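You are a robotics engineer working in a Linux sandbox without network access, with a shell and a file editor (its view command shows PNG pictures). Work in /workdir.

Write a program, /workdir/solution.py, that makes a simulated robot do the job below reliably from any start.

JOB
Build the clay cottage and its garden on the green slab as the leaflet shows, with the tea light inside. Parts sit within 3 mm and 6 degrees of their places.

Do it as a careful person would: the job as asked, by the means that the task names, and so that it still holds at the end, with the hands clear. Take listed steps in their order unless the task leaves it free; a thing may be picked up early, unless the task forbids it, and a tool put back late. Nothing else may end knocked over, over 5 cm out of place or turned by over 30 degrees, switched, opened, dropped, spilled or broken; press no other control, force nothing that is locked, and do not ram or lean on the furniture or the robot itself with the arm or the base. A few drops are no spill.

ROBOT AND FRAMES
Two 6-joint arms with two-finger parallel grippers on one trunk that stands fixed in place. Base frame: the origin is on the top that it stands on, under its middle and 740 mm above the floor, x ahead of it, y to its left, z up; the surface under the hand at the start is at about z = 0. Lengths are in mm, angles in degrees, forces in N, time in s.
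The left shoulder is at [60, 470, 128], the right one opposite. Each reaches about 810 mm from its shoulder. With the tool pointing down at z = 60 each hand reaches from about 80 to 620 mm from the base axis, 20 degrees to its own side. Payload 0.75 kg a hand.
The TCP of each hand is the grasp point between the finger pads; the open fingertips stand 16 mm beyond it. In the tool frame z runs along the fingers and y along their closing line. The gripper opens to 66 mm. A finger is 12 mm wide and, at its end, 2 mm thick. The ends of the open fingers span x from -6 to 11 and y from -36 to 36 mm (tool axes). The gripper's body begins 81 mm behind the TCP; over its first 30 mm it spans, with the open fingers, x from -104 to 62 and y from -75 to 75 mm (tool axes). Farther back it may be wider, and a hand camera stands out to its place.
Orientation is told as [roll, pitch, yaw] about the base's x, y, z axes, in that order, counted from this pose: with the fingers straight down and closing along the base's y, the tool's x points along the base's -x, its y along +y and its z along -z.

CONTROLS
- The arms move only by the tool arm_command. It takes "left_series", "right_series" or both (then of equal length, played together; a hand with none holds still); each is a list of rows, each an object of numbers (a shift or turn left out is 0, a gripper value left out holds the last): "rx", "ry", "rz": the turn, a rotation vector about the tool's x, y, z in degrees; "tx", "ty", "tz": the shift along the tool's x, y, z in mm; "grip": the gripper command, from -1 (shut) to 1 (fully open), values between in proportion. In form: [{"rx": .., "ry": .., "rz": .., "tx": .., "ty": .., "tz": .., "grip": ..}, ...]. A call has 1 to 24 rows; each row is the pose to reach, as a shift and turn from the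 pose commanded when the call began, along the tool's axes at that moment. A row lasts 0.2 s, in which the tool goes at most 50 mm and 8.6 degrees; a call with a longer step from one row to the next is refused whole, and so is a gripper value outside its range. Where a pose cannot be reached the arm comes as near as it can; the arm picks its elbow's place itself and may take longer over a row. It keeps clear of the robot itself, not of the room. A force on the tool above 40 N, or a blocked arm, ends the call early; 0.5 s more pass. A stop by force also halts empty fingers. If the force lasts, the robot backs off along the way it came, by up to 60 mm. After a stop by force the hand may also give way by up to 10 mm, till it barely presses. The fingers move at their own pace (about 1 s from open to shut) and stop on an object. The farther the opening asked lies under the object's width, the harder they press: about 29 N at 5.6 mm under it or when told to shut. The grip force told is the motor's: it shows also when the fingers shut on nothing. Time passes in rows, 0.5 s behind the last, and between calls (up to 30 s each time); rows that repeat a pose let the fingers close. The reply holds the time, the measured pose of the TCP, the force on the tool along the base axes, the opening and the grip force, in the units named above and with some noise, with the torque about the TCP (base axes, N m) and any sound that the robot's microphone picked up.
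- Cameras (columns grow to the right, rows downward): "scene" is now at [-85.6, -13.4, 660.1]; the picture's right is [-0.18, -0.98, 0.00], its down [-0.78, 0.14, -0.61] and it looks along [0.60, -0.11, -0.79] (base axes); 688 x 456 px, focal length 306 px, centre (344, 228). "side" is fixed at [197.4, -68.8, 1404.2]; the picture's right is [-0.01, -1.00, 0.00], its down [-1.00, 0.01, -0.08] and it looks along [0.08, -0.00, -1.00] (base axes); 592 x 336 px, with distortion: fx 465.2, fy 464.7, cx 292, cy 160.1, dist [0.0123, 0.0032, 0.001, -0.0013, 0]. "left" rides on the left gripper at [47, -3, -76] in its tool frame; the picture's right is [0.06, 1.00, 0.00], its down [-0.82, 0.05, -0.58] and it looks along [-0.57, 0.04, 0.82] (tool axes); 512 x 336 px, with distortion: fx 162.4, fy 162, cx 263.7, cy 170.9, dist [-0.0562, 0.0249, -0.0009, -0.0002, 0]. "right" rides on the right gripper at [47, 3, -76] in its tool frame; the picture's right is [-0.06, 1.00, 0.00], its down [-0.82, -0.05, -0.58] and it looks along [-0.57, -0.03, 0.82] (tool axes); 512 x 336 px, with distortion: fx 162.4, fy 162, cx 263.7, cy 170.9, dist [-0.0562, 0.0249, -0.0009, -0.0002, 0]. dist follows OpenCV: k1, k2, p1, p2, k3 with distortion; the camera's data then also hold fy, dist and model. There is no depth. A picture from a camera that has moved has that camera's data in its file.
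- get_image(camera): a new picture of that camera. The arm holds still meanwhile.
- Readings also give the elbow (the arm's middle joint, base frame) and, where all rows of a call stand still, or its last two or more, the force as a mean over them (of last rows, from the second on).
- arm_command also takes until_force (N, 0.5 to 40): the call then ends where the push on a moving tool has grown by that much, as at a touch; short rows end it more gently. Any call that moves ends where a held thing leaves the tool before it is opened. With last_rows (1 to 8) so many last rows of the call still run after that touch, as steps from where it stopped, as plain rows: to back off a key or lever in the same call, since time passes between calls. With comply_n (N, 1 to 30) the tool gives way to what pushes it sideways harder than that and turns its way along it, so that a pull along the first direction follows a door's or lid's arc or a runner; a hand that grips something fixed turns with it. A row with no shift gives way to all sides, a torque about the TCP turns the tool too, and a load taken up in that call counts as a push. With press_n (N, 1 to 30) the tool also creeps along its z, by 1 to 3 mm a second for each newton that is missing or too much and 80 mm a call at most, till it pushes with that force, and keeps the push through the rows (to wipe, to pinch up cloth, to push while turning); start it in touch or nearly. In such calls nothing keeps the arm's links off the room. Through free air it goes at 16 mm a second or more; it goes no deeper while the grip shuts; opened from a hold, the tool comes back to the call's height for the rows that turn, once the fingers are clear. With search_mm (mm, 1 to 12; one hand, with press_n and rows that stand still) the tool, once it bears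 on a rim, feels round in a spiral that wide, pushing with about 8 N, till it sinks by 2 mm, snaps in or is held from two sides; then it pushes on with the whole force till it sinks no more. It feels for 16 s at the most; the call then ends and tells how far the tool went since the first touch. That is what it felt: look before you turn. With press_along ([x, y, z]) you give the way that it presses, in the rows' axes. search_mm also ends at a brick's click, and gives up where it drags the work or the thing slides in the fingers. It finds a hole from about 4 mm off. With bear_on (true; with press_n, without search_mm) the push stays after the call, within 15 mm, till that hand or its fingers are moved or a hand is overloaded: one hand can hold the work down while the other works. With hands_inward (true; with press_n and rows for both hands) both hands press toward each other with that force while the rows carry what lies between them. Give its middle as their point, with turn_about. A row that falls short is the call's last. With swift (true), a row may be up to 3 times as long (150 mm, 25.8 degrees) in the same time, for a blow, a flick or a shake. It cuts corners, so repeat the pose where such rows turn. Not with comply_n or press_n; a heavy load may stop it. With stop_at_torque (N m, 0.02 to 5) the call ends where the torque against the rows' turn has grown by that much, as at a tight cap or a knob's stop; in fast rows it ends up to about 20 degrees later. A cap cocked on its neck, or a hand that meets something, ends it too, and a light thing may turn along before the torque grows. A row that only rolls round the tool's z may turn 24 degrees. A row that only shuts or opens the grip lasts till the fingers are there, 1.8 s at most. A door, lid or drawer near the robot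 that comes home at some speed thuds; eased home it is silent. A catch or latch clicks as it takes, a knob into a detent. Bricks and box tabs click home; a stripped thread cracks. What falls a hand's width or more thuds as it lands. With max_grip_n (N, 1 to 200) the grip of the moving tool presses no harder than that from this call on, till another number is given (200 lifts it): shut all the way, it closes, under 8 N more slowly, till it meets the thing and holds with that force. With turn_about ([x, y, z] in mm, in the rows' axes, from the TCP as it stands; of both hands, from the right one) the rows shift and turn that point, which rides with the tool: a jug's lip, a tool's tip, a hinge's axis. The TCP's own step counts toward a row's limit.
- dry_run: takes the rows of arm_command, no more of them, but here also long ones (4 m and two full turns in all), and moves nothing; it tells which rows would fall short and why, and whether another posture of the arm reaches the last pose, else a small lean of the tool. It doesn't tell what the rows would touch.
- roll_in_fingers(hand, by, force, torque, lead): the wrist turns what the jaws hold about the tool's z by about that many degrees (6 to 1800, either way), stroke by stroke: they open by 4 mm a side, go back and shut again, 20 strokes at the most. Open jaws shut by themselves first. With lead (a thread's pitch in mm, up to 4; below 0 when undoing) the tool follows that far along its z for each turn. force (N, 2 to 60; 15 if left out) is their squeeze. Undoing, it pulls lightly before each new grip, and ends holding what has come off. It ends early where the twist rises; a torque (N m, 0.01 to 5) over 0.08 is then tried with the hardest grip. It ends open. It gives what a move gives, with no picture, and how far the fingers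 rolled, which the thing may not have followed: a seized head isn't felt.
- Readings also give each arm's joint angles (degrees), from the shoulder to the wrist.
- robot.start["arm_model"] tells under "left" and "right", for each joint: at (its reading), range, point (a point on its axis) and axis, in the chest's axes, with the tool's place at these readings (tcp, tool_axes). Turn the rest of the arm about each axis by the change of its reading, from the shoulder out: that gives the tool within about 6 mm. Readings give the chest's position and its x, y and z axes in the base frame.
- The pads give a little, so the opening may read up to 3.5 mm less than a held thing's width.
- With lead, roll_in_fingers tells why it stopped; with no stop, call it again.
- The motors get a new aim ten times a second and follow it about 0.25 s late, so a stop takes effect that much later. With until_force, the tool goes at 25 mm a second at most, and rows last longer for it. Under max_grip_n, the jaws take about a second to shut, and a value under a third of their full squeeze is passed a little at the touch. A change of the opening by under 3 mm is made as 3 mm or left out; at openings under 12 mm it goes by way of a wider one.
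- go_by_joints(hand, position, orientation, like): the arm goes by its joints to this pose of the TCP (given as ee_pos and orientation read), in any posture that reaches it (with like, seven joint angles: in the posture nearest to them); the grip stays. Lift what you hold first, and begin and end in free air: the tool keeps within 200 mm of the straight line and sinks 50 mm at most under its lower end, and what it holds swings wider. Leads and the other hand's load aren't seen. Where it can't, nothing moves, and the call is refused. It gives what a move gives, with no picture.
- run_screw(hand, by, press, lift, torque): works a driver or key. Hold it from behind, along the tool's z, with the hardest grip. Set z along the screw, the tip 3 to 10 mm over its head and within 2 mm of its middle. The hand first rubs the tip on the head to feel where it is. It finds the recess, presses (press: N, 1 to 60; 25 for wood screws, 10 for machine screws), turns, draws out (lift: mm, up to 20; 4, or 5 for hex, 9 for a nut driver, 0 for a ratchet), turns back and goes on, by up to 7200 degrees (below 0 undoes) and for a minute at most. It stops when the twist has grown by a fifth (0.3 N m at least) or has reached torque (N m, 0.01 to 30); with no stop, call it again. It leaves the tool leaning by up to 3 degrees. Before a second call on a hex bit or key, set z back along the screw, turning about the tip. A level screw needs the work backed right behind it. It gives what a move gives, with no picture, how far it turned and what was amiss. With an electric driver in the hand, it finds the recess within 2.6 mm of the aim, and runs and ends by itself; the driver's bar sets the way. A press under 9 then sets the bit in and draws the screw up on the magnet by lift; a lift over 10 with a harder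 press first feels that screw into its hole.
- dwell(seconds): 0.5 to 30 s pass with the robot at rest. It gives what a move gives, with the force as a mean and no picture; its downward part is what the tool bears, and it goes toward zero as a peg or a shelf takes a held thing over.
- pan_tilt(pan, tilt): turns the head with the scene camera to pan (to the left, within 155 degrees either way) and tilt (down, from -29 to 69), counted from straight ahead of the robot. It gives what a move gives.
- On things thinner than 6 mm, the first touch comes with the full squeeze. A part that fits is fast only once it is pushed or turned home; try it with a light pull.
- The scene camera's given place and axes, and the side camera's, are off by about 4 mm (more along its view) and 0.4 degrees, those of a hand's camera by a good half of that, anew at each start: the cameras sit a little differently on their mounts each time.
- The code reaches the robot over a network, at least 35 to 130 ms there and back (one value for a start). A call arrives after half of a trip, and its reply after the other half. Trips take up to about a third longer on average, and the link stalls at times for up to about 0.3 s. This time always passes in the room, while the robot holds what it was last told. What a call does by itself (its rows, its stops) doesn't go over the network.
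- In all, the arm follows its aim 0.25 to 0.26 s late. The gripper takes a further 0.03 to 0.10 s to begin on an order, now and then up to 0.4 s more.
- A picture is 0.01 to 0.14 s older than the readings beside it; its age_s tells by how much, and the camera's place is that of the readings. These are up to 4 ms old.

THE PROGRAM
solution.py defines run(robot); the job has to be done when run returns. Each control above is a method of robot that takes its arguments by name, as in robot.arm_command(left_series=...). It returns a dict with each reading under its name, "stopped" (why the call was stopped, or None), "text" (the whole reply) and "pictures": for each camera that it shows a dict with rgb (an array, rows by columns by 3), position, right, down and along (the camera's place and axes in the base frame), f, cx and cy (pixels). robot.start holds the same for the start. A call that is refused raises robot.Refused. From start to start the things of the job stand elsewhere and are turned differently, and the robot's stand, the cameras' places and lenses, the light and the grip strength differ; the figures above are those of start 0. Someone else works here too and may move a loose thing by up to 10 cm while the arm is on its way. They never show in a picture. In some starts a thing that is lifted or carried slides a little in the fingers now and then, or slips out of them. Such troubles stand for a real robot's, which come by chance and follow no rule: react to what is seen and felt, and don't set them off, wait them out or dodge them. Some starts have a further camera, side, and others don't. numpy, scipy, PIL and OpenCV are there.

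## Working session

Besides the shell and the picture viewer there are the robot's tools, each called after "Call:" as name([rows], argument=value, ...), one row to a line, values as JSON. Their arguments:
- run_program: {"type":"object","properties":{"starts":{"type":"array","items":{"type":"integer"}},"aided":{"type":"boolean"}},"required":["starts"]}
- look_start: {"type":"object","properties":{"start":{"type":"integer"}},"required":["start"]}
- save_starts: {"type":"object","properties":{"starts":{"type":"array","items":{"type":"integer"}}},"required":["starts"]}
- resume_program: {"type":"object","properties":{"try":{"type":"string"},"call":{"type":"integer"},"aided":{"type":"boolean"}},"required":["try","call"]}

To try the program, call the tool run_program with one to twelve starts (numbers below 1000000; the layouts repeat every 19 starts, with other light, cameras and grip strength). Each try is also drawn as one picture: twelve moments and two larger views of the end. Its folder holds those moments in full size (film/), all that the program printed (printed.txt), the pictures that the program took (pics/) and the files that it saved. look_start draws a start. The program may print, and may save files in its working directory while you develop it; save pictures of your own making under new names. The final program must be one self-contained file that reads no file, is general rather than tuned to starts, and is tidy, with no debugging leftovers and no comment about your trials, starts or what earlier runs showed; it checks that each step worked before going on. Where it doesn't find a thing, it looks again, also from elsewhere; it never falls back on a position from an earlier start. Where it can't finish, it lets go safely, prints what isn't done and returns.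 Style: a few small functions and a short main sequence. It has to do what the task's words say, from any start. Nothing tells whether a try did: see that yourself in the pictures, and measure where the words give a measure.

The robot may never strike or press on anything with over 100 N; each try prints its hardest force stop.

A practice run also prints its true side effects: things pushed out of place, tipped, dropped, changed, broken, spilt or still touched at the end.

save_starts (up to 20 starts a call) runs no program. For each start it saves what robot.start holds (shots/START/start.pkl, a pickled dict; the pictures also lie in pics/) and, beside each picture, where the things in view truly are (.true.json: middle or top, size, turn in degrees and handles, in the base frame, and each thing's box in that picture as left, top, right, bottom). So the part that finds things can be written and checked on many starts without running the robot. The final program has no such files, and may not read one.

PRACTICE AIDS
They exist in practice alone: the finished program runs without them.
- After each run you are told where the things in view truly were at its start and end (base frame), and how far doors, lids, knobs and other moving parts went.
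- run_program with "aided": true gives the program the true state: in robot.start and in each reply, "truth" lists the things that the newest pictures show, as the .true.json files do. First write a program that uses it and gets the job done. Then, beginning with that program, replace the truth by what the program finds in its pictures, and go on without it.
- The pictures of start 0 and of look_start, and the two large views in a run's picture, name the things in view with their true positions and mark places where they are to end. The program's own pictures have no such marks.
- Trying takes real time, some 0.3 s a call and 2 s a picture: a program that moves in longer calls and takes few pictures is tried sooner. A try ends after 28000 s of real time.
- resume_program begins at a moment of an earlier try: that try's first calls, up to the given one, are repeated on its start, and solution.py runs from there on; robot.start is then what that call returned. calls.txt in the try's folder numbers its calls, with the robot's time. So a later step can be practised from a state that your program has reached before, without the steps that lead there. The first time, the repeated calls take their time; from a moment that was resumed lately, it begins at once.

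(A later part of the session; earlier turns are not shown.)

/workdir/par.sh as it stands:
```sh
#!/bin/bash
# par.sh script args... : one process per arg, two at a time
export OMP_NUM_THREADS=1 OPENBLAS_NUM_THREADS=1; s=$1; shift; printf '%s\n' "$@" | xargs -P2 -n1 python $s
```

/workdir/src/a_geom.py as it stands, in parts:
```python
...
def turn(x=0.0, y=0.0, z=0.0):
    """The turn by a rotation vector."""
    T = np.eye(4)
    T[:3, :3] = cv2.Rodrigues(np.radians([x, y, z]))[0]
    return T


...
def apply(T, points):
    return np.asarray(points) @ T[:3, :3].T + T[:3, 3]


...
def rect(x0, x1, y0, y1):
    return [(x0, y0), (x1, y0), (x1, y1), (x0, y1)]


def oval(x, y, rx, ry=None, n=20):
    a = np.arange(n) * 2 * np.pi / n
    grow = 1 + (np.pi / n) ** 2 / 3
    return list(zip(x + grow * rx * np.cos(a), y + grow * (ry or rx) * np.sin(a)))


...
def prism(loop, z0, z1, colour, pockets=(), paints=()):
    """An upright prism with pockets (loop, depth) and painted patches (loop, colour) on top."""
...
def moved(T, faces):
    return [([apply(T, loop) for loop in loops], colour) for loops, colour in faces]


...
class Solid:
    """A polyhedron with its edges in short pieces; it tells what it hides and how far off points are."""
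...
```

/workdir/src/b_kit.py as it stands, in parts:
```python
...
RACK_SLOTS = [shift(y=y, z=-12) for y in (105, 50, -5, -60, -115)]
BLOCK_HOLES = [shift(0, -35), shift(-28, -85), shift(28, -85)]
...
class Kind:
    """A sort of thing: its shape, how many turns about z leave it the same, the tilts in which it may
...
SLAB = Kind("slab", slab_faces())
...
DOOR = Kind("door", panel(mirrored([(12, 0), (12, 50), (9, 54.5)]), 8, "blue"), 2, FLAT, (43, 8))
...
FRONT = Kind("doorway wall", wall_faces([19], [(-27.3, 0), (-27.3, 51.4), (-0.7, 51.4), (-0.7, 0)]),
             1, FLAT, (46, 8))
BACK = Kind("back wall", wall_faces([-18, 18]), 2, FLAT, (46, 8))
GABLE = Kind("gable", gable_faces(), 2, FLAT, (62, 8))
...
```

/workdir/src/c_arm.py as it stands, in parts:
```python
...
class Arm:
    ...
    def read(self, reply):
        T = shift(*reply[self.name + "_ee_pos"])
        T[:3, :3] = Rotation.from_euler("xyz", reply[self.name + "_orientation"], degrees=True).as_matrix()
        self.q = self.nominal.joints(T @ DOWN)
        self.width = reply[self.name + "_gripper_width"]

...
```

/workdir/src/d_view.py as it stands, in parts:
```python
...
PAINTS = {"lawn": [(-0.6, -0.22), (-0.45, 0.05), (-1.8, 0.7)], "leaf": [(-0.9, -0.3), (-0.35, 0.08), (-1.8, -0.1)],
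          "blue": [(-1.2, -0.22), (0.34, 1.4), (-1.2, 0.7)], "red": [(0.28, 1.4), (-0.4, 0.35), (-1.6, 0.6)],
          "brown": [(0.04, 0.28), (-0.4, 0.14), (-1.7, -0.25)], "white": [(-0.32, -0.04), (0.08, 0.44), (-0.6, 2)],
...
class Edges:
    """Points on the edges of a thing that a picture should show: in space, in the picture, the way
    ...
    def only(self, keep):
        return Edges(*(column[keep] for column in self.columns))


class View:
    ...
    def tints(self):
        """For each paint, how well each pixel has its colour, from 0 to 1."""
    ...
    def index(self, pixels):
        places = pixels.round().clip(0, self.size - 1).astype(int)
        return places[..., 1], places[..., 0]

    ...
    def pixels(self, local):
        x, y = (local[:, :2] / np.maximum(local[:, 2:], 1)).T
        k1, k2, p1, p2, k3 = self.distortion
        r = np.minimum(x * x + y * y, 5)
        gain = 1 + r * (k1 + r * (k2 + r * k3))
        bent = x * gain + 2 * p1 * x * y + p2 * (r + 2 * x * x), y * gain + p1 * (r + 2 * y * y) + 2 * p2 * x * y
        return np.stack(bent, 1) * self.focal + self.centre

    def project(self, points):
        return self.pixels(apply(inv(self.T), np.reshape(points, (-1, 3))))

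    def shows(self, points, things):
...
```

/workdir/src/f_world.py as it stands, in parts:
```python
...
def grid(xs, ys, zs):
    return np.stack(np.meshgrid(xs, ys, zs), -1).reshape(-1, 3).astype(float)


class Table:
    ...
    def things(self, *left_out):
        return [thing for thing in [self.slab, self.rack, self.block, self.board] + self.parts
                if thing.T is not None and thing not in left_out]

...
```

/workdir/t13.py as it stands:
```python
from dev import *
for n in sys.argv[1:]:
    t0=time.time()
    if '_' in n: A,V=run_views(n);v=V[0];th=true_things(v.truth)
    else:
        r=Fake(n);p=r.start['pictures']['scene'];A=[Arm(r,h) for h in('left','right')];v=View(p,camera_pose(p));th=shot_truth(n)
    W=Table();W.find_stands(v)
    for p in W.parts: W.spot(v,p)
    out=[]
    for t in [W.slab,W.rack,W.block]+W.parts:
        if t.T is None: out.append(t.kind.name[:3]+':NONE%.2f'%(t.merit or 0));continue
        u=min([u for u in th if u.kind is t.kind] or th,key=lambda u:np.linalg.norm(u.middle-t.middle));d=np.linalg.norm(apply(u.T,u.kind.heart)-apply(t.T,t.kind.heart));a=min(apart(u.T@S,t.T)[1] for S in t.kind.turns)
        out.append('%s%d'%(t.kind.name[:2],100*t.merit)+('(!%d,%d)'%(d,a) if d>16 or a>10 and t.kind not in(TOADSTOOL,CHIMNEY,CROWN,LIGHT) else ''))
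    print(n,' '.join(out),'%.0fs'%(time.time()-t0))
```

View /workdir/v/a.png

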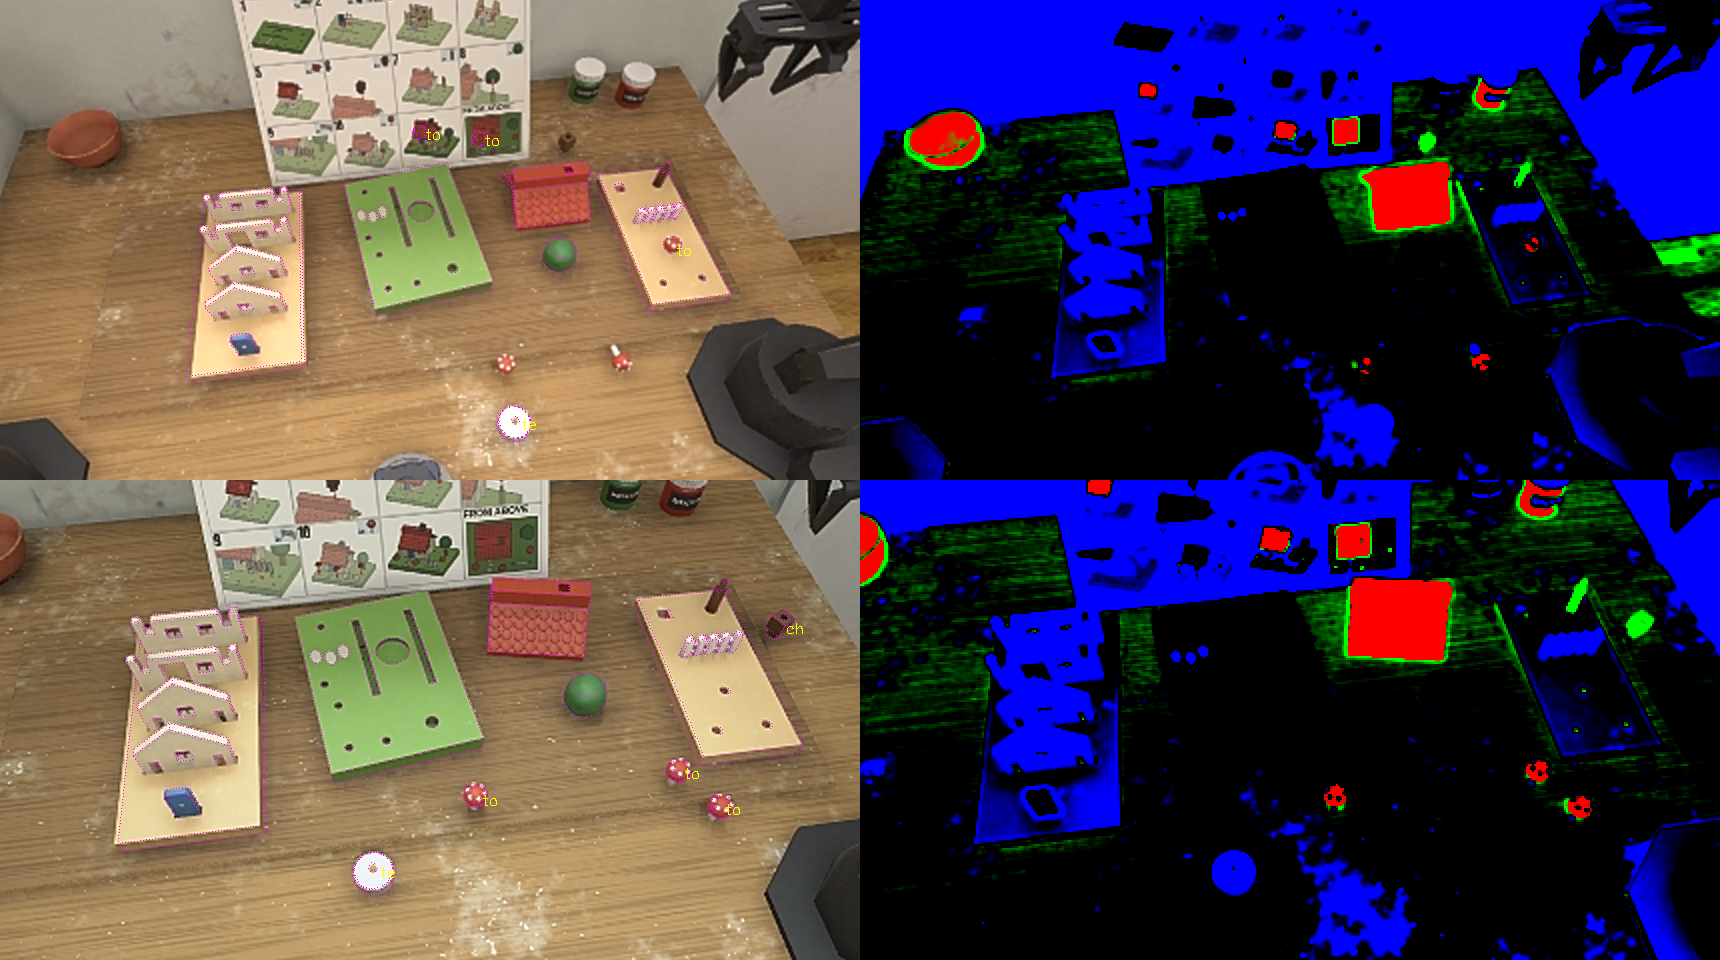

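```bash
cd /workdir && python rep.py <<'E'
<<<< src/d_view.py
        tints["pine"] = np.maximum(tints["pine"], tints["cream"])
====
        tints["pine or cream"] = np.maximum(tints["pine"], tints["cream"])
>>>>
<<<<
          "flame": [(-0.2, 0.4), (-1.2, 0), (-0.4, 2)]}
====
          "flame": [(-0.2, 0.4), (-1.2, 0), (-0.4, 2)], "wood": [(-0.2, 0.15), (-0.25, 0.15), (-2, 2)]}
>>>>
<<<<
    across the edge out of the face that shows, that face's paint, and whether the edge is an outline."""
====
    across the edge out of the face that shows, that face's paint, and whether the paint ends there."""
>>>>
<<<<
        edges = Edges(points, self.project(points), across, paints, outline[pieces[j]])
====
        edges = Edges(points, self.project(points), across, paints, (outline | solid.painted)[pieces[j]])
>>>>
<<<< src/a_geom.py
        self.sharp = (bend < 0.75) | (self.colours[self.sides[:, 0]] != self.colours[self.sides[:, 1]])
====
        self.painted = self.colours[self.sides[:, 0]] != self.colours[self.sides[:, 1]]
        self.sharp = (bend < 0.75) | self.painted
>>>>
<<<< src/b_kit.py
RACK = Kind("rack", prism(rect(-70, 70, -140, 140), -18, 0, "pine"))
...
                            + [(rect(-36.5, -23.5, 78.5, 91.5), 12)]))
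====
RACK = Kind("rack", stand_faces(70, 140, "pine or cream"), 2)
BLOCK = Kind("block", stand_faces(55, 115, "pine", [(oval(*T[:2, 3], 4.5, n=14), 12) for T in BLOCK_HOLES]
                                  + [(rect(-36.5, -23.5, 78.5, 91.5), 12)]))
>>>>
<<<<
def wall_faces(windows, doorway=()):
====
def stand_faces(x, y, paint, pockets=()):
    faces = prism(rect(-x, x, -y, y), -18, 0, "wood", pockets)
    top, _ = faces.pop(5)
    return [(top, paint)] + faces


def wall_faces(windows, doorway=()):
>>>>
<<<< src/e_fit.py
    rows, columns = view.index(pixels - 1.5 * edges.across)
...
    return contrast, 0.3 + 0.7 * tint
====
    tint = np.zeros(contrast.shape)
    for paint in set(edges.paints):
        these = edges.paints == paint
        inside, outside = (view.tints[paint][view.index(pixels[..., these, :] + off * edges.across[these])]
                           for off in (-1.5, 2.5))
        tint[..., these] = inside * (1 - 0.7 * outside * edges.outline[these])
    return contrast, 0.3 + 0.7 * tint
>>>>
<<<< src/f_world.py
            places = grid(np.arange(-20, self.board.T[0, 3] + 225, 2), range(-600, 560, 2), 9 + kind.heart[2] * 0.8)
====
            ground = grid(range(-560, 590, 2), range(-400, 250, 2), -9)
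            ground = apply(self.board.T, ground[(ground[:, 1] < 180) | (ground[:, 0] > 240)])
            places = ground + (view.T[:3, 3] - ground) * (9 + 0.7 * kind.heart[2]) / view.T[2, 3]
>>>>
E
sed -i 's/"red": \[(0.28, 1.4)/"red": [(0.22, 1.4)/' src/d_view.py
./par.sh t13.py $(seq 0 19) $(ls runs | grep -E '00[78]') 2>&1 | grep -v '^ '
```

```text
1 sl87 ra49(!23,0) bl73 do86(!20,4) gab:NONE0.45 gab:NONE0.45 do54(!81,90) ba51(!194,119) ro68(!16,0) fe56 tr77 cr84 te83 ch66 to69 to65 to57 25s
0 sl89 ra49 bl63(!8,179) do77(!19,1) ga45(!113,90) ga76(!27,0) do50 ba47(!793,52) ro68(!19,179) fen:NONE0.36 tr64(!35,90) cr83 te87 ch72 to65 to64 to57 26s
3 sl84 ra50 bl71 do85(!18,0) ga52 ga47(!69,100) do55 ba48(!612,90) ro72 fe55 tr69 cr84 te84 ch70 to83(!22,71) to70 to54 20s
2 sl88 ra47 bl69 do82 ga50 ga45(!77,100) do52 bac:NONE0.40 ro68 fe60 tr75 cr84 te81 ch68 to71 to62 to65 25s
4 sl86 ra64 bl45(!573,0) do73 ga67 ga65 do66 ba60 roo:NONE0.23 fen:NONE0.44 tru:NONE0.37 cr58(!327,0) te51(!113,0) ch45(!626,179) toa:NONE0.00 toa:NONE0.00 toa:NONE0.00 13s
5 sl89 ra50(!293,89) bl46(!572,0) do73 ga63(!492,87) gab:NONE0.38 do45(!563,73) bac:NONE0.37 roo:NONE0.29 fen:NONE0.45 tru:NONE0.38 cro:NONE0.27 te65(!591,24) chi:NONE0.42 to70(!368,71) to49(!309,135) to63(!364,4) 27s
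6 sl86 ra47 bl66 do74(!20,2) ga57 ga51(!118,43) do50 bac:NONE0.40 ro71 fe52 tr74 cr83 te84 ch66 to53 to54 to67 23s
7 sl86 ra48 bl67 do77(!20,4) ga66 ga47(!114,12) do53 ba50 ro75 fe58 tr72 cr83 te84 ch72 to82 to62 to57 18s
8 sl85 ra48 bl66 do77 gab:NONE0.41 gab:NONE0.41 do64 bac:NONE0.39 ro64 fe58 tr64 cr84 te84 chi:NONE0.42 to61 to60 to61 25s
9 sl82 ra57(!292,89) bl64 do67(!18,26) ga47(!110,41) ga48(!67,100) do51(!183,120) bac:NONE0.44 ro81 fe57 tr70 cr78 te83 ch70 to54(!407,135) to65 to85(!20,100) 29s
10 sl88 ra50 bl64 do85(!17,2) ga47(!109,90) ga74(!25,0) do66(!56,179) ba50(!49,2) ro74(!18,0) fe62 tr68 cr82 te88 ch75 to67 to76(!18,71) to61 22s
11 sl87 ra59 bl73 do75 ga66 ga65 do66 ba51 ro69 fe56 tr64 cr82 te83 ch68 to61 to62 to56 14s
12 sl88 ra49 bl71 do79(!18,6) gab:NONE0.38 gab:NONE0.38 doo:NONE0.41 bac:NONE0.42 ro83 fe59 tr75 cr81 te83 ch72 to61 to66 to63 30s
13 sl87 ra44(!41,0) bl72 do75(!16,18) ga46(!27,8) ga54(!119,63) do52 ba50(!198,119) ro69(!19,0) fe56 tr68 cr82 te86 ch66 to58 to56(!16,135) to53 22s
15 sl90 ra50 bl67 do76 ga72 ga70 do67(!58,179) ba62(!51,0) ro77 fe59 tr76 cr83 te81 ch69(!16,90) to89 to63 to66 16s
14 sl84 ra53 bl43(!38,179) do79(!17,15) ga64 ga48(!68,100) do51 ba47(!581,119) ro75(!12,179) fe50(!18,4) tr73(!25,90) cr78 te82 ch66 to55 to57 to50 18s
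16 sl88 ra52 bl70 do84(!17,1) ga45(!70,99) ga46(!27,11) do55 bac:NONE0.41 ro80 fe58 tr72 cr82 te86 ch47(!20,91) to62 to61 to57 20s
17 sl88 ra44(!38,0) bl71 do81(!17,5) ga48(!128,71) ga65(!23,2) do50 bac:NONE0.44 ro78 fe59 tr72 cr81 te84 ch68(!17,90) to64 to64 to64 24s
18 sl81 ra59 bl56(!4,179) do69 ga67 ga65 do64(!47,179) ba58(!61,0) ro77 fen:NONE0.40 tr71(!21,90) cr82 te79 ch61 to73(!21,71) to58 to51 16s
19 sl86 ra59 bl68 do71 ga65 ga66 do64 ba66 ro75 fe55 tr74 cr80 te80 ch49 to57 to76 to52 15s
007_start3 sl84 ra56 bl70 do83(!18,12) ga61 ga60 do53 bac:NONE0.43 ro80 fe57 tr75 cr81 te84 ch74 to84(!22,71) to62 to53 14s
007_start2 sl87 ra53 bl72 do50 ga50(!105,42) ga46(!78,99) do53 bac:NONE0.40 ro80 fe57 tr66 cr79 te79 ch77 to74 to59 to59 20s
008_start15 sl90 ra54 bl71 do77 ga70 ga70 do68 ba70 ro79 fe61 tr73 cr82 te82 ch68 to91 to64 to64 15s
008_start12 sl88 ra54 bl72 do83(!18,9) ga59(!23,4) gab:NONE0.45 do52 ba51(!193,119) ro82 fe59 tr77 cr81 te82 ch75 to64 to66 to63 21s
008_start18 sl83 ra62 bl64 do71 ga68 ga66 do65 ba62 ro78 fe56 tr71 cr81 te79 ch57(!539,180) to64 to66(!18,135) to50 16s
008_start17 sl89 ra52 bl73 do80(!17,5) ga47(!104,91) ga77(!24,0) do51 ba50(!194,119) ro80 fe58 tr70 cr81 te83 ch67(!17,90) to63 to60 to63 24s
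008_start4 sl87 ra62 bl72 do70 ga65 ga63 do63 ba65 ro80(!16,0) fe60 tr72 cr81 te82 ch66 to59 to74 to57 15s
008_start7 sl87 ra50 bl71 do80(!21,1) ga48(!121,42) gab:NONE0.44 do67(!60,0) ba51(!47,2) ro79 fe59 tr70 cr81 te78 ch69 to72 to53 to64 20s
008_start9 sl83 ra63 bl66 do72 ga68 ga65 do66 ba67 ro81 fe59 tr72 cr79 te82 ch60(!541,180) to81(!20,100) to65 to61 17s
```

```bash
cd /workdir && python rep.py <<'E'
<<<< src/d_view.py
        return edges.only(self.shows(points, [thing] + [other for other in others if other is not thing]))
====
        seen = self.shows(points, [thing] + [other for other in others if other is not thing])
        return edges.only(seen & (paints != "wood"))
>>>>
<<<<
          "flame": [(-0.2, 0.4), (-1.2, 0), (-0.4, 2)], "wood": [(-0.2, 0.15), (-0.25, 0.15), (-2, 2)]}
====
          "flame": [(-0.2, 0.4), (-1.2, 0), (-0.4, 2)]}
>>>>
<<<< src/b_kit.py
class Thing:
====
RACK_LOAD = [BACK, FRONT, GABLE, GABLE, DOOR]
FULL_RACK = Kind("rack", RACK.faces + [face for kind, T in zip(RACK_LOAD, RACK_SLOTS) for face in moved(T, kind.faces)])


class Thing:
>>>>
<<<<
        self.name, self.solid, self.tilts = name, Solid(faces), tilts
====
        self.name, self.faces, self.solid, self.tilts = name, faces, Solid(faces), tilts
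>>>>
<<<< src/e_fit.py
            if other.kind.paint == kind.paint and local[:, 2].min() > 15:
====
            if other.kind.paint.startswith(kind.paint) and local[:, 2].min() > 15:
>>>>
<<<< src/f_world.py
        for thing, top in ((self.slab, 29), (self.block, 27), (self.rack, 27)):
            kind, others = thing.kind, self.things(thing)
====
        for thing, kind, top in ((self.slab, SLAB, 29), (self.rack, FULL_RACK, 27), (self.block, BLOCK, 27)):
            others = self.things(thing)
>>>>
<<<<
        for thing in (self.rack,):
            if thing.T[0, 1] < 0:
                thing.T = thing.T @ turn(z=180)
====
>>>>
<<<<
            places = ground + (view.T[:3, 3] - ground) * (9 + 0.7 * kind.heart[2]) / view.T[2, 3]
====
            ground = ground[(ground[:, 0] > 0) & (cdist(ground, [(60, -470, 0), (60, 470, 0)]).min(1) > 100)]
            places = ground + (view.T[:3, 3] - ground) * (9 + 0.7 * kind.heart[2]) / view.T[2, 3]
>>>>
E
python - <<'E'
s=open('/workdir/src/b_kit.py').read().replace("\n\n\nRACK_LOAD","\nRACK_LOAD");open('/workdir/src/b_kit.py','w').write(s)
E
sed -i 's/if d>16/if d>22/' t13.py
./par.sh t13.py $(seq 0 19) $(ls runs | grep -E '00[78]') 2>&1 | grep -v '^ '
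```

```text
1 sl87 ra45(!58,0) bl90 do76 ga68 ga64 do65 ba66 ro67 fe56 tr77 cr84 te83 ch66 to68 to65 to61 19s
0 sl89 ra71 bl85 do75 ga68 ga67 do66(!60,179) ba59(!49,0) ro68(!19,179) fe55 tr72 cr83 te87 ch72 to66 to64 to57 19s
3 sl84 ra68 bl86 do82 ga68 ga61 do64 ba53 ro72 fe55 tr68 cr84 te83 ch73 to83(!22,71) to70 to55 19s
2 sl88 ra64 bl61 do79 ga68 ga67 do65 ba46(!51,69) ro68 fe59 tr73 cr84 te81 ch68 to76 to61 to61 20s
4 sl86 ra68 bl79 do72 ga67 ga64 do66 ba59 ro81 fe55 tr69 cr83 te83 ch71 to57 to68 to54 20s
5 sl89 ra41(!60,0) bl77 do59 ga66 ga67 do54 bac:NONE0.34 ro74 fe57 tr61 cr81 te83 ch45(!105,179) to61 to66 to60 19s
6 sl86 ra67 bl81 do69 ga67 ga67 do65 ba55 ro71 fe52 tr73 cr83 te83 ch65 to54 to54 to65 17s
7 sl86 ra65 bl83 do77 ga67 ga68 do65 bac:NONE0.42 ro75 fe59 tr74 cr83 te84 ch70 to85 to62 to56 20s
8 sl85 ra68 bl81 do67 ga66 ga64 do65 ba60 ro64 fe58 tr64 cr84 te84 chi:NONE0.41 to61 to60 to59 19s
9 sl82 ra67 bl81 do76 ga69 ga65 do67 bac:NONE0.45 ro81 fe58 tr74 cr78 te83 ch69 to85 to64 to56 20s
10 sl88 ra69 bl83 do76 ga70 ga68 do67 ba67 ro73 fe61 tr69 cr82 te89 ch75 to66 to67 to61 18s
11 sl87 ra66 bl62(!9,179) do75 ga66 ga65 do66 ba50 ro69 fe54 tr53(!31,90) cr82 te83 ch71 to61 to61 to66 22s
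12 sl88 ra71 bl85 do73 ga70 ga68 do67 ba62 ro82 fe58 tr76 cr81 te84 ch72 to60 to65 to64 20s
13 sl87 ra43(!56,0) bl89 do73 ga64 ga63 do62 bac:NONE0.41 ro69 fe56 tr67 cr82 te86 ch66 to59 to56 to53 21s
14 sl84 ra66 bl73 do68 ga64 ga65 do59 ba61 ro76 fe54 tr72 cr79 te82 ch66 to59 to57 to50 18s
15 sl90 ra72 bl57 do74 ga72 ga71 do68 ba72 ro77 fe59 tr74 cr84 te81 ch69 to80 to68 to62 18s
16 sl88 ra68 bl89 do74 ga68 ga65 do65 ba62 ro80 fe57 tr71 cr82 te86 ch47 to65 to60 to61 17s
17 sl88 ra69 bl89 do75 ga70 ga69 do68 ba52 ro79 fe59 tr72 cr82 te84 ch68 to65 to62 to64 19s
18 sl81 ra64 bl73 do70 ga67 ga65 do63(!47,179) ba58(!61,0) ro77 fe60 tr74 cr82 te79 ch60 to69 to73 to47 17s
19 sl86 ra68 bl86 do71 ga65 ga66 do64 ba66 ro75 fe55 tr73 cr80 te80 ch48 to57 to76 to68 17s
007_start2 sl87 ra72 bl65 do73 ga68 ga67 do66 ba68 ro80 fe58 tr72 cr79 te80 ch78 to72 to74 to59 16s
007_start3 sl84 ra70 bl88 do78 ga65 ga61 do62(!52,0) ba57(!57,0) ro79 fe57 tr75 cr81 te83 ch74 to83(!22,71) to62 to54 20s
008_start12 sl88 ra73 bl89 do75 ga69 ga66 do69(!55,179) ba60(!54,0) ro82 fe59 tr77 cr81 te83 ch75 to62 to62 to61 21s
008_start15 sl90 ra73 bl88 do78 ga70 ga69 do68 ba69 ro79 fe60 tr73 cr82 te82 ch68 to91 to64 to65 23s
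008_start17 sl89 ra73 bl92 do78 ga69 ga69 do66 ba68 ro80 fe58 tr70 cr82 te82 ch67 to65 to63 to59 20s
008_start18 sl83 ra67 bl81 do73 ga68 ga66 do65 ba62 ro78 fe57 tr71 cr81 te79 ch58(!539,179) to64 to75 to45 19s
008_start4 sl87 ra69 bl90 do70 ga65 ga63 do63 ba65 ro80 fe60 tr69 cr81 te82 ch67 to61 to74 to56 20s
008_start7 sl87 ra70 bl88 do76 ga67 ga67 do68 ba69 ro79 fe59 tr70 cr82 te78 ch71 to72 to56 to67 22s
008_start9 sl83 ra68 bl61 do72 ga68 ga65 do67 ba67 ro81 fe60 tr69 cr79 te82 ch60(!541,179) to79 to66 to66 19s
```

```bash
cd /workdir && ls && wc -l src/*.py && cat src/a_geom.py src/b_kit.py
```

```text
dev.py
fitlib.py
harness.py
models.py
mont.py
o1
o2
par.sh
pics
plot.py
rep.py
runs
shots
solution.py
src
start0
t1.py
t10.py
t11.py
t12.py
t13.py
t14.py
t2.py
t3.py
t4.py
t5.py
t6.py
t7.py
t8.py
t9.py
t_rect.py
v
x1.py
x2.py
x3.py
x4.py
xlib.py
  208 src/a_geom.py
  114 src/b_kit.py
  204 src/c_arm.py
  137 src/d_view.py
  188 src/e_fit.py
   73 src/f_world.py
  924 total
"""Builds the clay cottage and its garden on the green slab.

The scene camera finds the kit, and both arms are calibrated on it with their hand cameras. Each part
is then measured from close by, picked up, lined up over its place under the eyes of both hands, set
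in and checked. Lengths are in mm and angles in degrees; poses are 4x4 matrices in the base frame.
"""
import functools
import itertools

import cv2
import numpy as np
from scipy import ndimage, optimize
from scipy.spatial.distance import cdist
from scipy.spatial.transform import Rotation


class Trouble(Exception):
    """A step has not worked."""


# ---------------------------------------------------------------- poses

UP = np.array([0.0, 0.0, 1.0])


def shift(x=0.0, y=0.0, z=0.0):
    T = np.eye(4)
    T[:3, 3] = x, y, z
    return T


def turn(x=0.0, y=0.0, z=0.0):
    """The turn by a rotation vector."""
    T = np.eye(4)
    T[:3, :3] = cv2.Rodrigues(np.radians([x, y, z]))[0]
    return T


def inv(T):
    out = np.eye(4)
    out[:3, :3] = T[:3, :3].T
    out[:3, 3] = -T[:3, :3].T @ T[:3, 3]
    return out


def apply(T, points):
    return np.asarray(points) @ T[:3, :3].T + T[:3, 3]


def unit(v):
    return v / (np.linalg.norm(v, axis=-1, keepdims=True) + 1e-12)


def rotvec(T):
    return Rotation.from_matrix(T[:3, :3]).as_rotvec(degrees=True)


def nudged(T, step):
    """T shifted by step[:3] and turned about its own origin by step[3:], along the outer axes."""
    out = turn(*step[3:]) @ T
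    out[:3, 3] = T[:3, 3] + step[:3]
    return out


def gap(A, B):
    """The step that nudges A into B."""
    return np.r_[B[:3, 3] - A[:3, 3], rotvec(B[:3, :3] @ A[:3, :3].T)]


def apart(A, B):
    step = gap(A, B)
    return np.linalg.norm(step[:3]), np.linalg.norm(step[3:])


def lean(T):
    return np.degrees(np.arccos(np.clip(T[2, 2], -1, 1)))


def heading(v):
    return np.degrees(np.arctan2(v[1], v[0]))


# ---------------------------------------------------------------- solids

def rect(x0, x1, y0, y1):
    return [(x0, y0), (x1, y0), (x1, y1), (x0, y1)]


def oval(x, y, rx, ry=None, n=20):
    a = np.arange(n) * 2 * np.pi / n
    grow = 1 + (np.pi / n) ** 2 / 3
    return list(zip(x + grow * rx * np.cos(a), y + grow * (ry or rx) * np.sin(a)))


def level(loop, z):
    return np.array([(x, y, z) for x, y in loop], float)


def band(low, high, colour):
    n = len(low)
    return [([np.array([low[i], low[(i + 1) % n], high[(i + 1) % n], high[i]])], colour) for i in range(n)]


def loft(rings, colour):
    """The faces (loops, colour) of a solid through anticlockwise rings, given from the bottom up."""
    faces = [([rings[0][::-1]], colour)]
    for low, high in zip(rings, rings[1:]):
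        faces += band(low, high, colour)
    return faces + [([rings[-1]], colour)]


def lathe(profile, colour, x=0.0, n=20):
    return loft([level(oval(x, 0, r, n=n), z) for r, z in profile], colour)


def prism(loop, z0, z1, colour, pockets=(), paints=()):
    """An upright prism with pockets (loop, depth) and painted patches (loop, colour) on top."""
    faces = loft([level(loop, z0), level(loop, z1)], colour)
    bottom, top = faces[0][0], faces[-1][0]
    for hole, depth in pockets:
        top.append(level(hole[::-1], z1))
        faces += band(level(hole[::-1], z1 - depth), top[-1], colour)
        if depth < z1 - z0:
            faces.append(([level(hole, z1 - depth)], colour))
        else:
            bottom.append(level(hole, z0))
    for patch, paint in paints:
        top.append(level(patch[::-1], z1))
        faces.append(([level(patch, z1)], paint))
    return faces


def moved(T, faces):
    return [([apply(T, loop) for loop in loops], colour) for loops, colour in faces]


def panel(outline, thickness, colour, windows=()):
    """A standing plate with its outline in x and z."""
    half = thickness / 2
    return moved(turn(x=90), prism(outline, -half, half, colour, [(w, thickness) for w in windows]))


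def mirrored(half):
    """A whole outline from its right half, given from the bottom up."""
    return list(half) + [(-x, z) for x, z in half[::-1] if x]


class Solid:
    """A polyhedron with its edges in short pieces; it tells what it hides and how far off points are."""

    FACETS = unit(np.array([d for d in itertools.product(range(-2, 3), repeat=3) if np.gcd.reduce(d) == 1]))

    def __init__(self, faces):
        a = np.vstack([loop for loops, _ in faces for loop in loops])
        b = np.vstack([np.roll(loop, -1, 0) for loops, _ in faces for loop in loops])
        owner = np.repeat(np.arange(len(faces)), [sum(map(len, loops)) for loops, _ in faces])
        first = np.searchsorted(owner, np.arange(len(faces)))
        self.corners, self.owner = a, owner
        self.colours = np.array([colour for _, colour in faces])
        self.normals = unit(np.add.reduceat(np.cross(a, b), first))
        self.offsets = (self.normals * a[first]).sum(1)
        self.u = unit(np.cross(self.normals, [0.31, 0.57, 0.76]))
        self.v = np.cross(self.normals, self.u)
        self.flat = [(p * axis[owner]).sum(1) for p in (a, b) for axis in (self.u, self.v)]
        self.low, self.high = a.min(0), a.max(0)
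        index = {tuple(key): i for i, key in enumerate(np.round(np.c_[a, b], 3) + 0.0)}
        twin = np.array([index.get(tuple(key), -1) for key in np.round(np.c_[b, a], 3) + 0.0])
        edges = np.flatnonzero(twin > np.arange(len(a)))
        counts = np.ceil(np.linalg.norm(b - a, axis=1)[edges] / 8).astype(int)
        edges = np.repeat(edges, counts)
        self.pieces = [a[edges] + (b - a)[edges] * np.concatenate([(np.arange(n) + end) / n for n in counts])[:, None]
                       for end in (0, 1)]
        self.sides = np.c_[owner[edges], owner[twin[edges]]]
        bend = (self.normals[self.sides[:, 0]] * self.normals[self.sides[:, 1]]).sum(1)
        self.painted = self.colours[self.sides[:, 0]] != self.colours[self.sides[:, 1]]
        self.sharp = (bend < 0.75) | self.painted
        dots = np.vstack([a, self.pieces[0]])
        self.dots = dots[np.unique(np.round(dots / 4), axis=0, return_index=True)[1]]
        self.hull = (a @ self.FACETS.T).max(0)
        self.middle = (self.low + self.high) / 2

    def distance(self, points, radii, far):
        """The least distance of balls from the solid's hull, in its own frame, or far if it is more."""
        near = np.maximum(self.low - points, points - self.high).max(1) - radii < far
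        return np.min((points[near] @ self.FACETS.T - self.hull).max(1) - radii[near], initial=far)

    def hides(self, eye, points):
        """Which of the points lie behind the solid as seen from the eye, all in its own frame."""
        rays = points - eye + 1e-9
        t0, t1 = (self.low - eye) / rays, (self.high - eye) / rays
        stop = 1 - 0.4 / np.linalg.norm(rays, axis=1)
        enter, leave = np.minimum(t0, t1).max(1), np.maximum(t0, t1).min(1)
        near = (enter < np.minimum(leave, stop)) & (leave > 0)
        out = np.zeros(len(points), bool)
        height = self.normals @ eye - self.offsets
        front = np.flatnonzero(height > 0)
        if near.any() and len(front):
            rays = rays[near].T
            t = -height[front, None] / np.minimum(self.normals[front] @ rays, -1e-9)
            u, v = ((axis[front] @ eye)[:, None] + t * (axis[front] @ rays) for axis in (self.u, self.v))
            rim = np.flatnonzero(height[self.owner] > 0)
            face = np.searchsorted(front, self.owner[rim])
            ua, va, ub, vb = (c[rim, None] for c in self.flat)
            v = v[face]
            crossed = ((va > v) != (vb > v)) & (u[face] < ua + (v - va) * ((ub - ua) / (vb - va + 1e-12)))
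            inside = np.logical_xor.reduceat(crossed, np.searchsorted(face, np.arange(len(front))))
            out[near] = (inside & (t < stop[near])).any(0)
        return out


# ---------------------------------------------------------------- the kit

HOUSE = shift(-30, 18)
TRUNK_HOLE = shift(78, 35)
TOADSTOOL_HOLES = [shift(88, -18), shift(-3, -67), shift(-88, -55)]
RACK_SLOTS = [shift(y=y, z=-12) for y in (105, 50, -5, -60, -115)]
BLOCK_HOLES = [shift(0, -35), shift(-28, -85), shift(28, -85)]
BLOCK_SOCKET = shift(-30, 85)


def slab_faces():
    pockets = [(rect(-87.4, 27.4, y - 4.4, y + 4.4), 10) for y in (-14, 50)]
    pockets += [(oval(*HOUSE[:2, 3], 19.5, n=28), 6), (oval(*TRUNK_HOLE[:2, 3], 7.35), 14)]
    pockets += [(oval(*T[:2, 3], 4.4, n=14), 12) for T in TOADSTOOL_HOLES + [shift(30, -58), shift(86, -58)]]
    stones = [(oval(x, y, 10, 6), "white") for x, y in ((-44, -37), (-39, -53), (-45, -69))]
    return prism(rect(-112.5, 112.5, -82.5, 82.5), -20, 0, "lawn", pockets, stones)


def stand_faces(x, y, paint, pockets=()):
    faces = prism(rect(-x, x, -y, y), -18, 0, "wood", pockets)
    top, _ = faces.pop(5)
    return [(top, paint)] + faces


def wall_faces(windows, doorway=()):
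    outline = mirrored([(57, 0), (57, 62), (50.1, 62), (47.7, 57), (47.7, 41), (38.3, 41), (38.3, 57), (35.9, 62)])
    return panel(outline + list(doorway), 8, "cream", [rect(x - 8, x + 8, 31.3, 47.4) for x in windows])


def gable_faces():
    outline = mirrored([(27.3, 0), (27.3, 31), (36.7, 31), (36.7, 0), (46, 0), (46, 48.2), (0, 85)])
    return panel(outline, 8, "cream", [rect(-8, 8, 28.2, 44.3)])


def roof_faces():
    slopes = panel(mirrored([(0, 40), (48, 0), (54, 7.7), (11, 44)]), 112.5, "red")
    ridge = prism(rect(-56.2, 56.2, -11, 11), 43.9, 64, "red", [(rect(19.5, 32.5, -6.5, 6.5), 13)])
    return moved(turn(z=90), slopes) + ridge


def fence_faces():
    picket = panel(mirrored([(4, 12.3), (4, 38.5), (1, 42)]), 6, "white")
    faces = [face for x in range(-28, 29, 14) for face in moved(shift(x), picket)]
    for x, z in ((-28, 17.5), (28, 29.5)):
        faces += panel(rect(-27, 27, z, z + 4.8), 3.7, "white")
        faces += lathe([(2.25, 0), (4, 2.4), (4, 12.4)], "white", x, 12)
    return faces


class Kind:
    """A sort of thing: its shape, how many turns about z leave it the same, the tilts in which it may
    rest, and the height and width at which the fingertips pinch it."""

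    def __init__(self, name, faces, symmetry=1, tilts=(0,), pinch=(0, 0)):
        self.name, self.faces, self.solid, self.tilts = name, faces, Solid(faces), tilts
        self.turns = [turn(z=360 * i / symmetry) for i in range(symmetry)]
        self.round = symmetry == ROUND
        self.height, self.width = pinch
        self.paint = faces[0][1]
        painted = self.solid.corners[self.solid.colours[self.solid.owner] == self.paint]
        self.heart = (painted.min(0) + painted.max(0)) / 2
        self.girth = np.sort(np.ptp(painted, axis=0))[1:].mean() / 2
        self.radius = np.linalg.norm(self.solid.corners - self.heart, axis=1).max()


ROUND = 24
FLAT = (0, 90, -90)
BOARD = Kind("board", prism(rect(-440, 440, -165, 165), -9, 0, "wood"))
SLAB = Kind("slab", slab_faces())
RACK = Kind("rack", stand_faces(70, 140, "pine or cream"), 2)
BLOCK = Kind("block", stand_faces(55, 115, "pine", [(oval(*T[:2, 3], 4.5, n=14), 12) for T in BLOCK_HOLES]
                                  + [(rect(-36.5, -23.5, 78.5, 91.5), 12)]))
DOOR = Kind("door", panel(mirrored([(12, 0), (12, 50), (9, 54.5)]), 8, "blue"), 2, FLAT, (43, 8))
LIGHT = Kind("tea light", lathe([(19, 0), (19, 17), (18, 18)], "white", n=28)
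             + lathe([(2.7, 17.5), (4.3, 23.6), (1, 34)], "flame", n=10), ROUND, (0, 24, 90, 139), (12.5, 38))
FRONT = Kind("doorway wall", wall_faces([19], [(-27.3, 0), (-27.3, 51.4), (-0.7, 51.4), (-0.7, 0)]),
             1, FLAT, (46, 8))
BACK = Kind("back wall", wall_faces([-18, 18]), 2, FLAT, (46, 8))
GABLE = Kind("gable", gable_faces(), 2, FLAT, (62, 8))
ROOF = Kind("roof", roof_faces(), 1, (0, 127, -127), (51, 22))
CHIMNEY = Kind("chimney", prism(rect(-6, 6, -6, 6), 0, 13.5, "brown")
               + prism(rect(-10, 10, -10, 10), 13, 32, "brown", [(oval(0, 0, 4.5, n=12), 8)]),
               4, (0, 90, 180), (22, 20))
TRUNK = Kind("trunk", lathe([(7, 0), (7, 48), (4, 48.01), (4, 59), (2.8, 62)], "brown", n=16),
             ROUND, (0, 90), (36, 14))
CROWN = Kind("crown", lathe([(16.5, 0), (21.8, 7), (23.2, 17.4), (22.5, 26.5), (18.3, 35), (9.5, 42)], "leaf", n=24),
             ROUND, (0, 90, 180), (18, 46))
FENCE = Kind("fence", fence_faces(), 2, FLAT, (28, 6))
TOADSTOOL = Kind("toadstool", lathe([(10.4, 22.3), (12, 26.9), (10.6, 32.9), (7.1, 36.2), (3, 37)], "red")
                 + lathe([(2.25, 0), (4, 2.4), (4, 23)], "white", n=12), ROUND, (0, 71, 100, 135, 180), (27, 24))
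RACK_LOAD = [BACK, FRONT, GABLE, GABLE, DOOR]
FULL_RACK = Kind("rack", RACK.faces + [face for kind, T in zip(RACK_LOAD, RACK_SLOTS) for face in moved(T, kind.faces)])


class Thing:
    """One thing on the table, with its pose once that is known."""

    def __init__(self, kind, T=None):
        self.kind, self.solid, self.T = kind, kind.solid, T

    @property
    def middle(self):
        return apply(self.T, self.solid.middle)


def clearance(balls, things, far=30.0):
    """How far the balls (x, y, z, radius) keep off the table and the things."""
    points, radii = balls[:, :3], balls[:, 3]
    far = min(far, (points[:, 2] - radii).min())
    for thing in things:
        far = thing.solid.distance((points - thing.T[:3, 3]) @ thing.T[:3, :3], radii, far)
    return far
```

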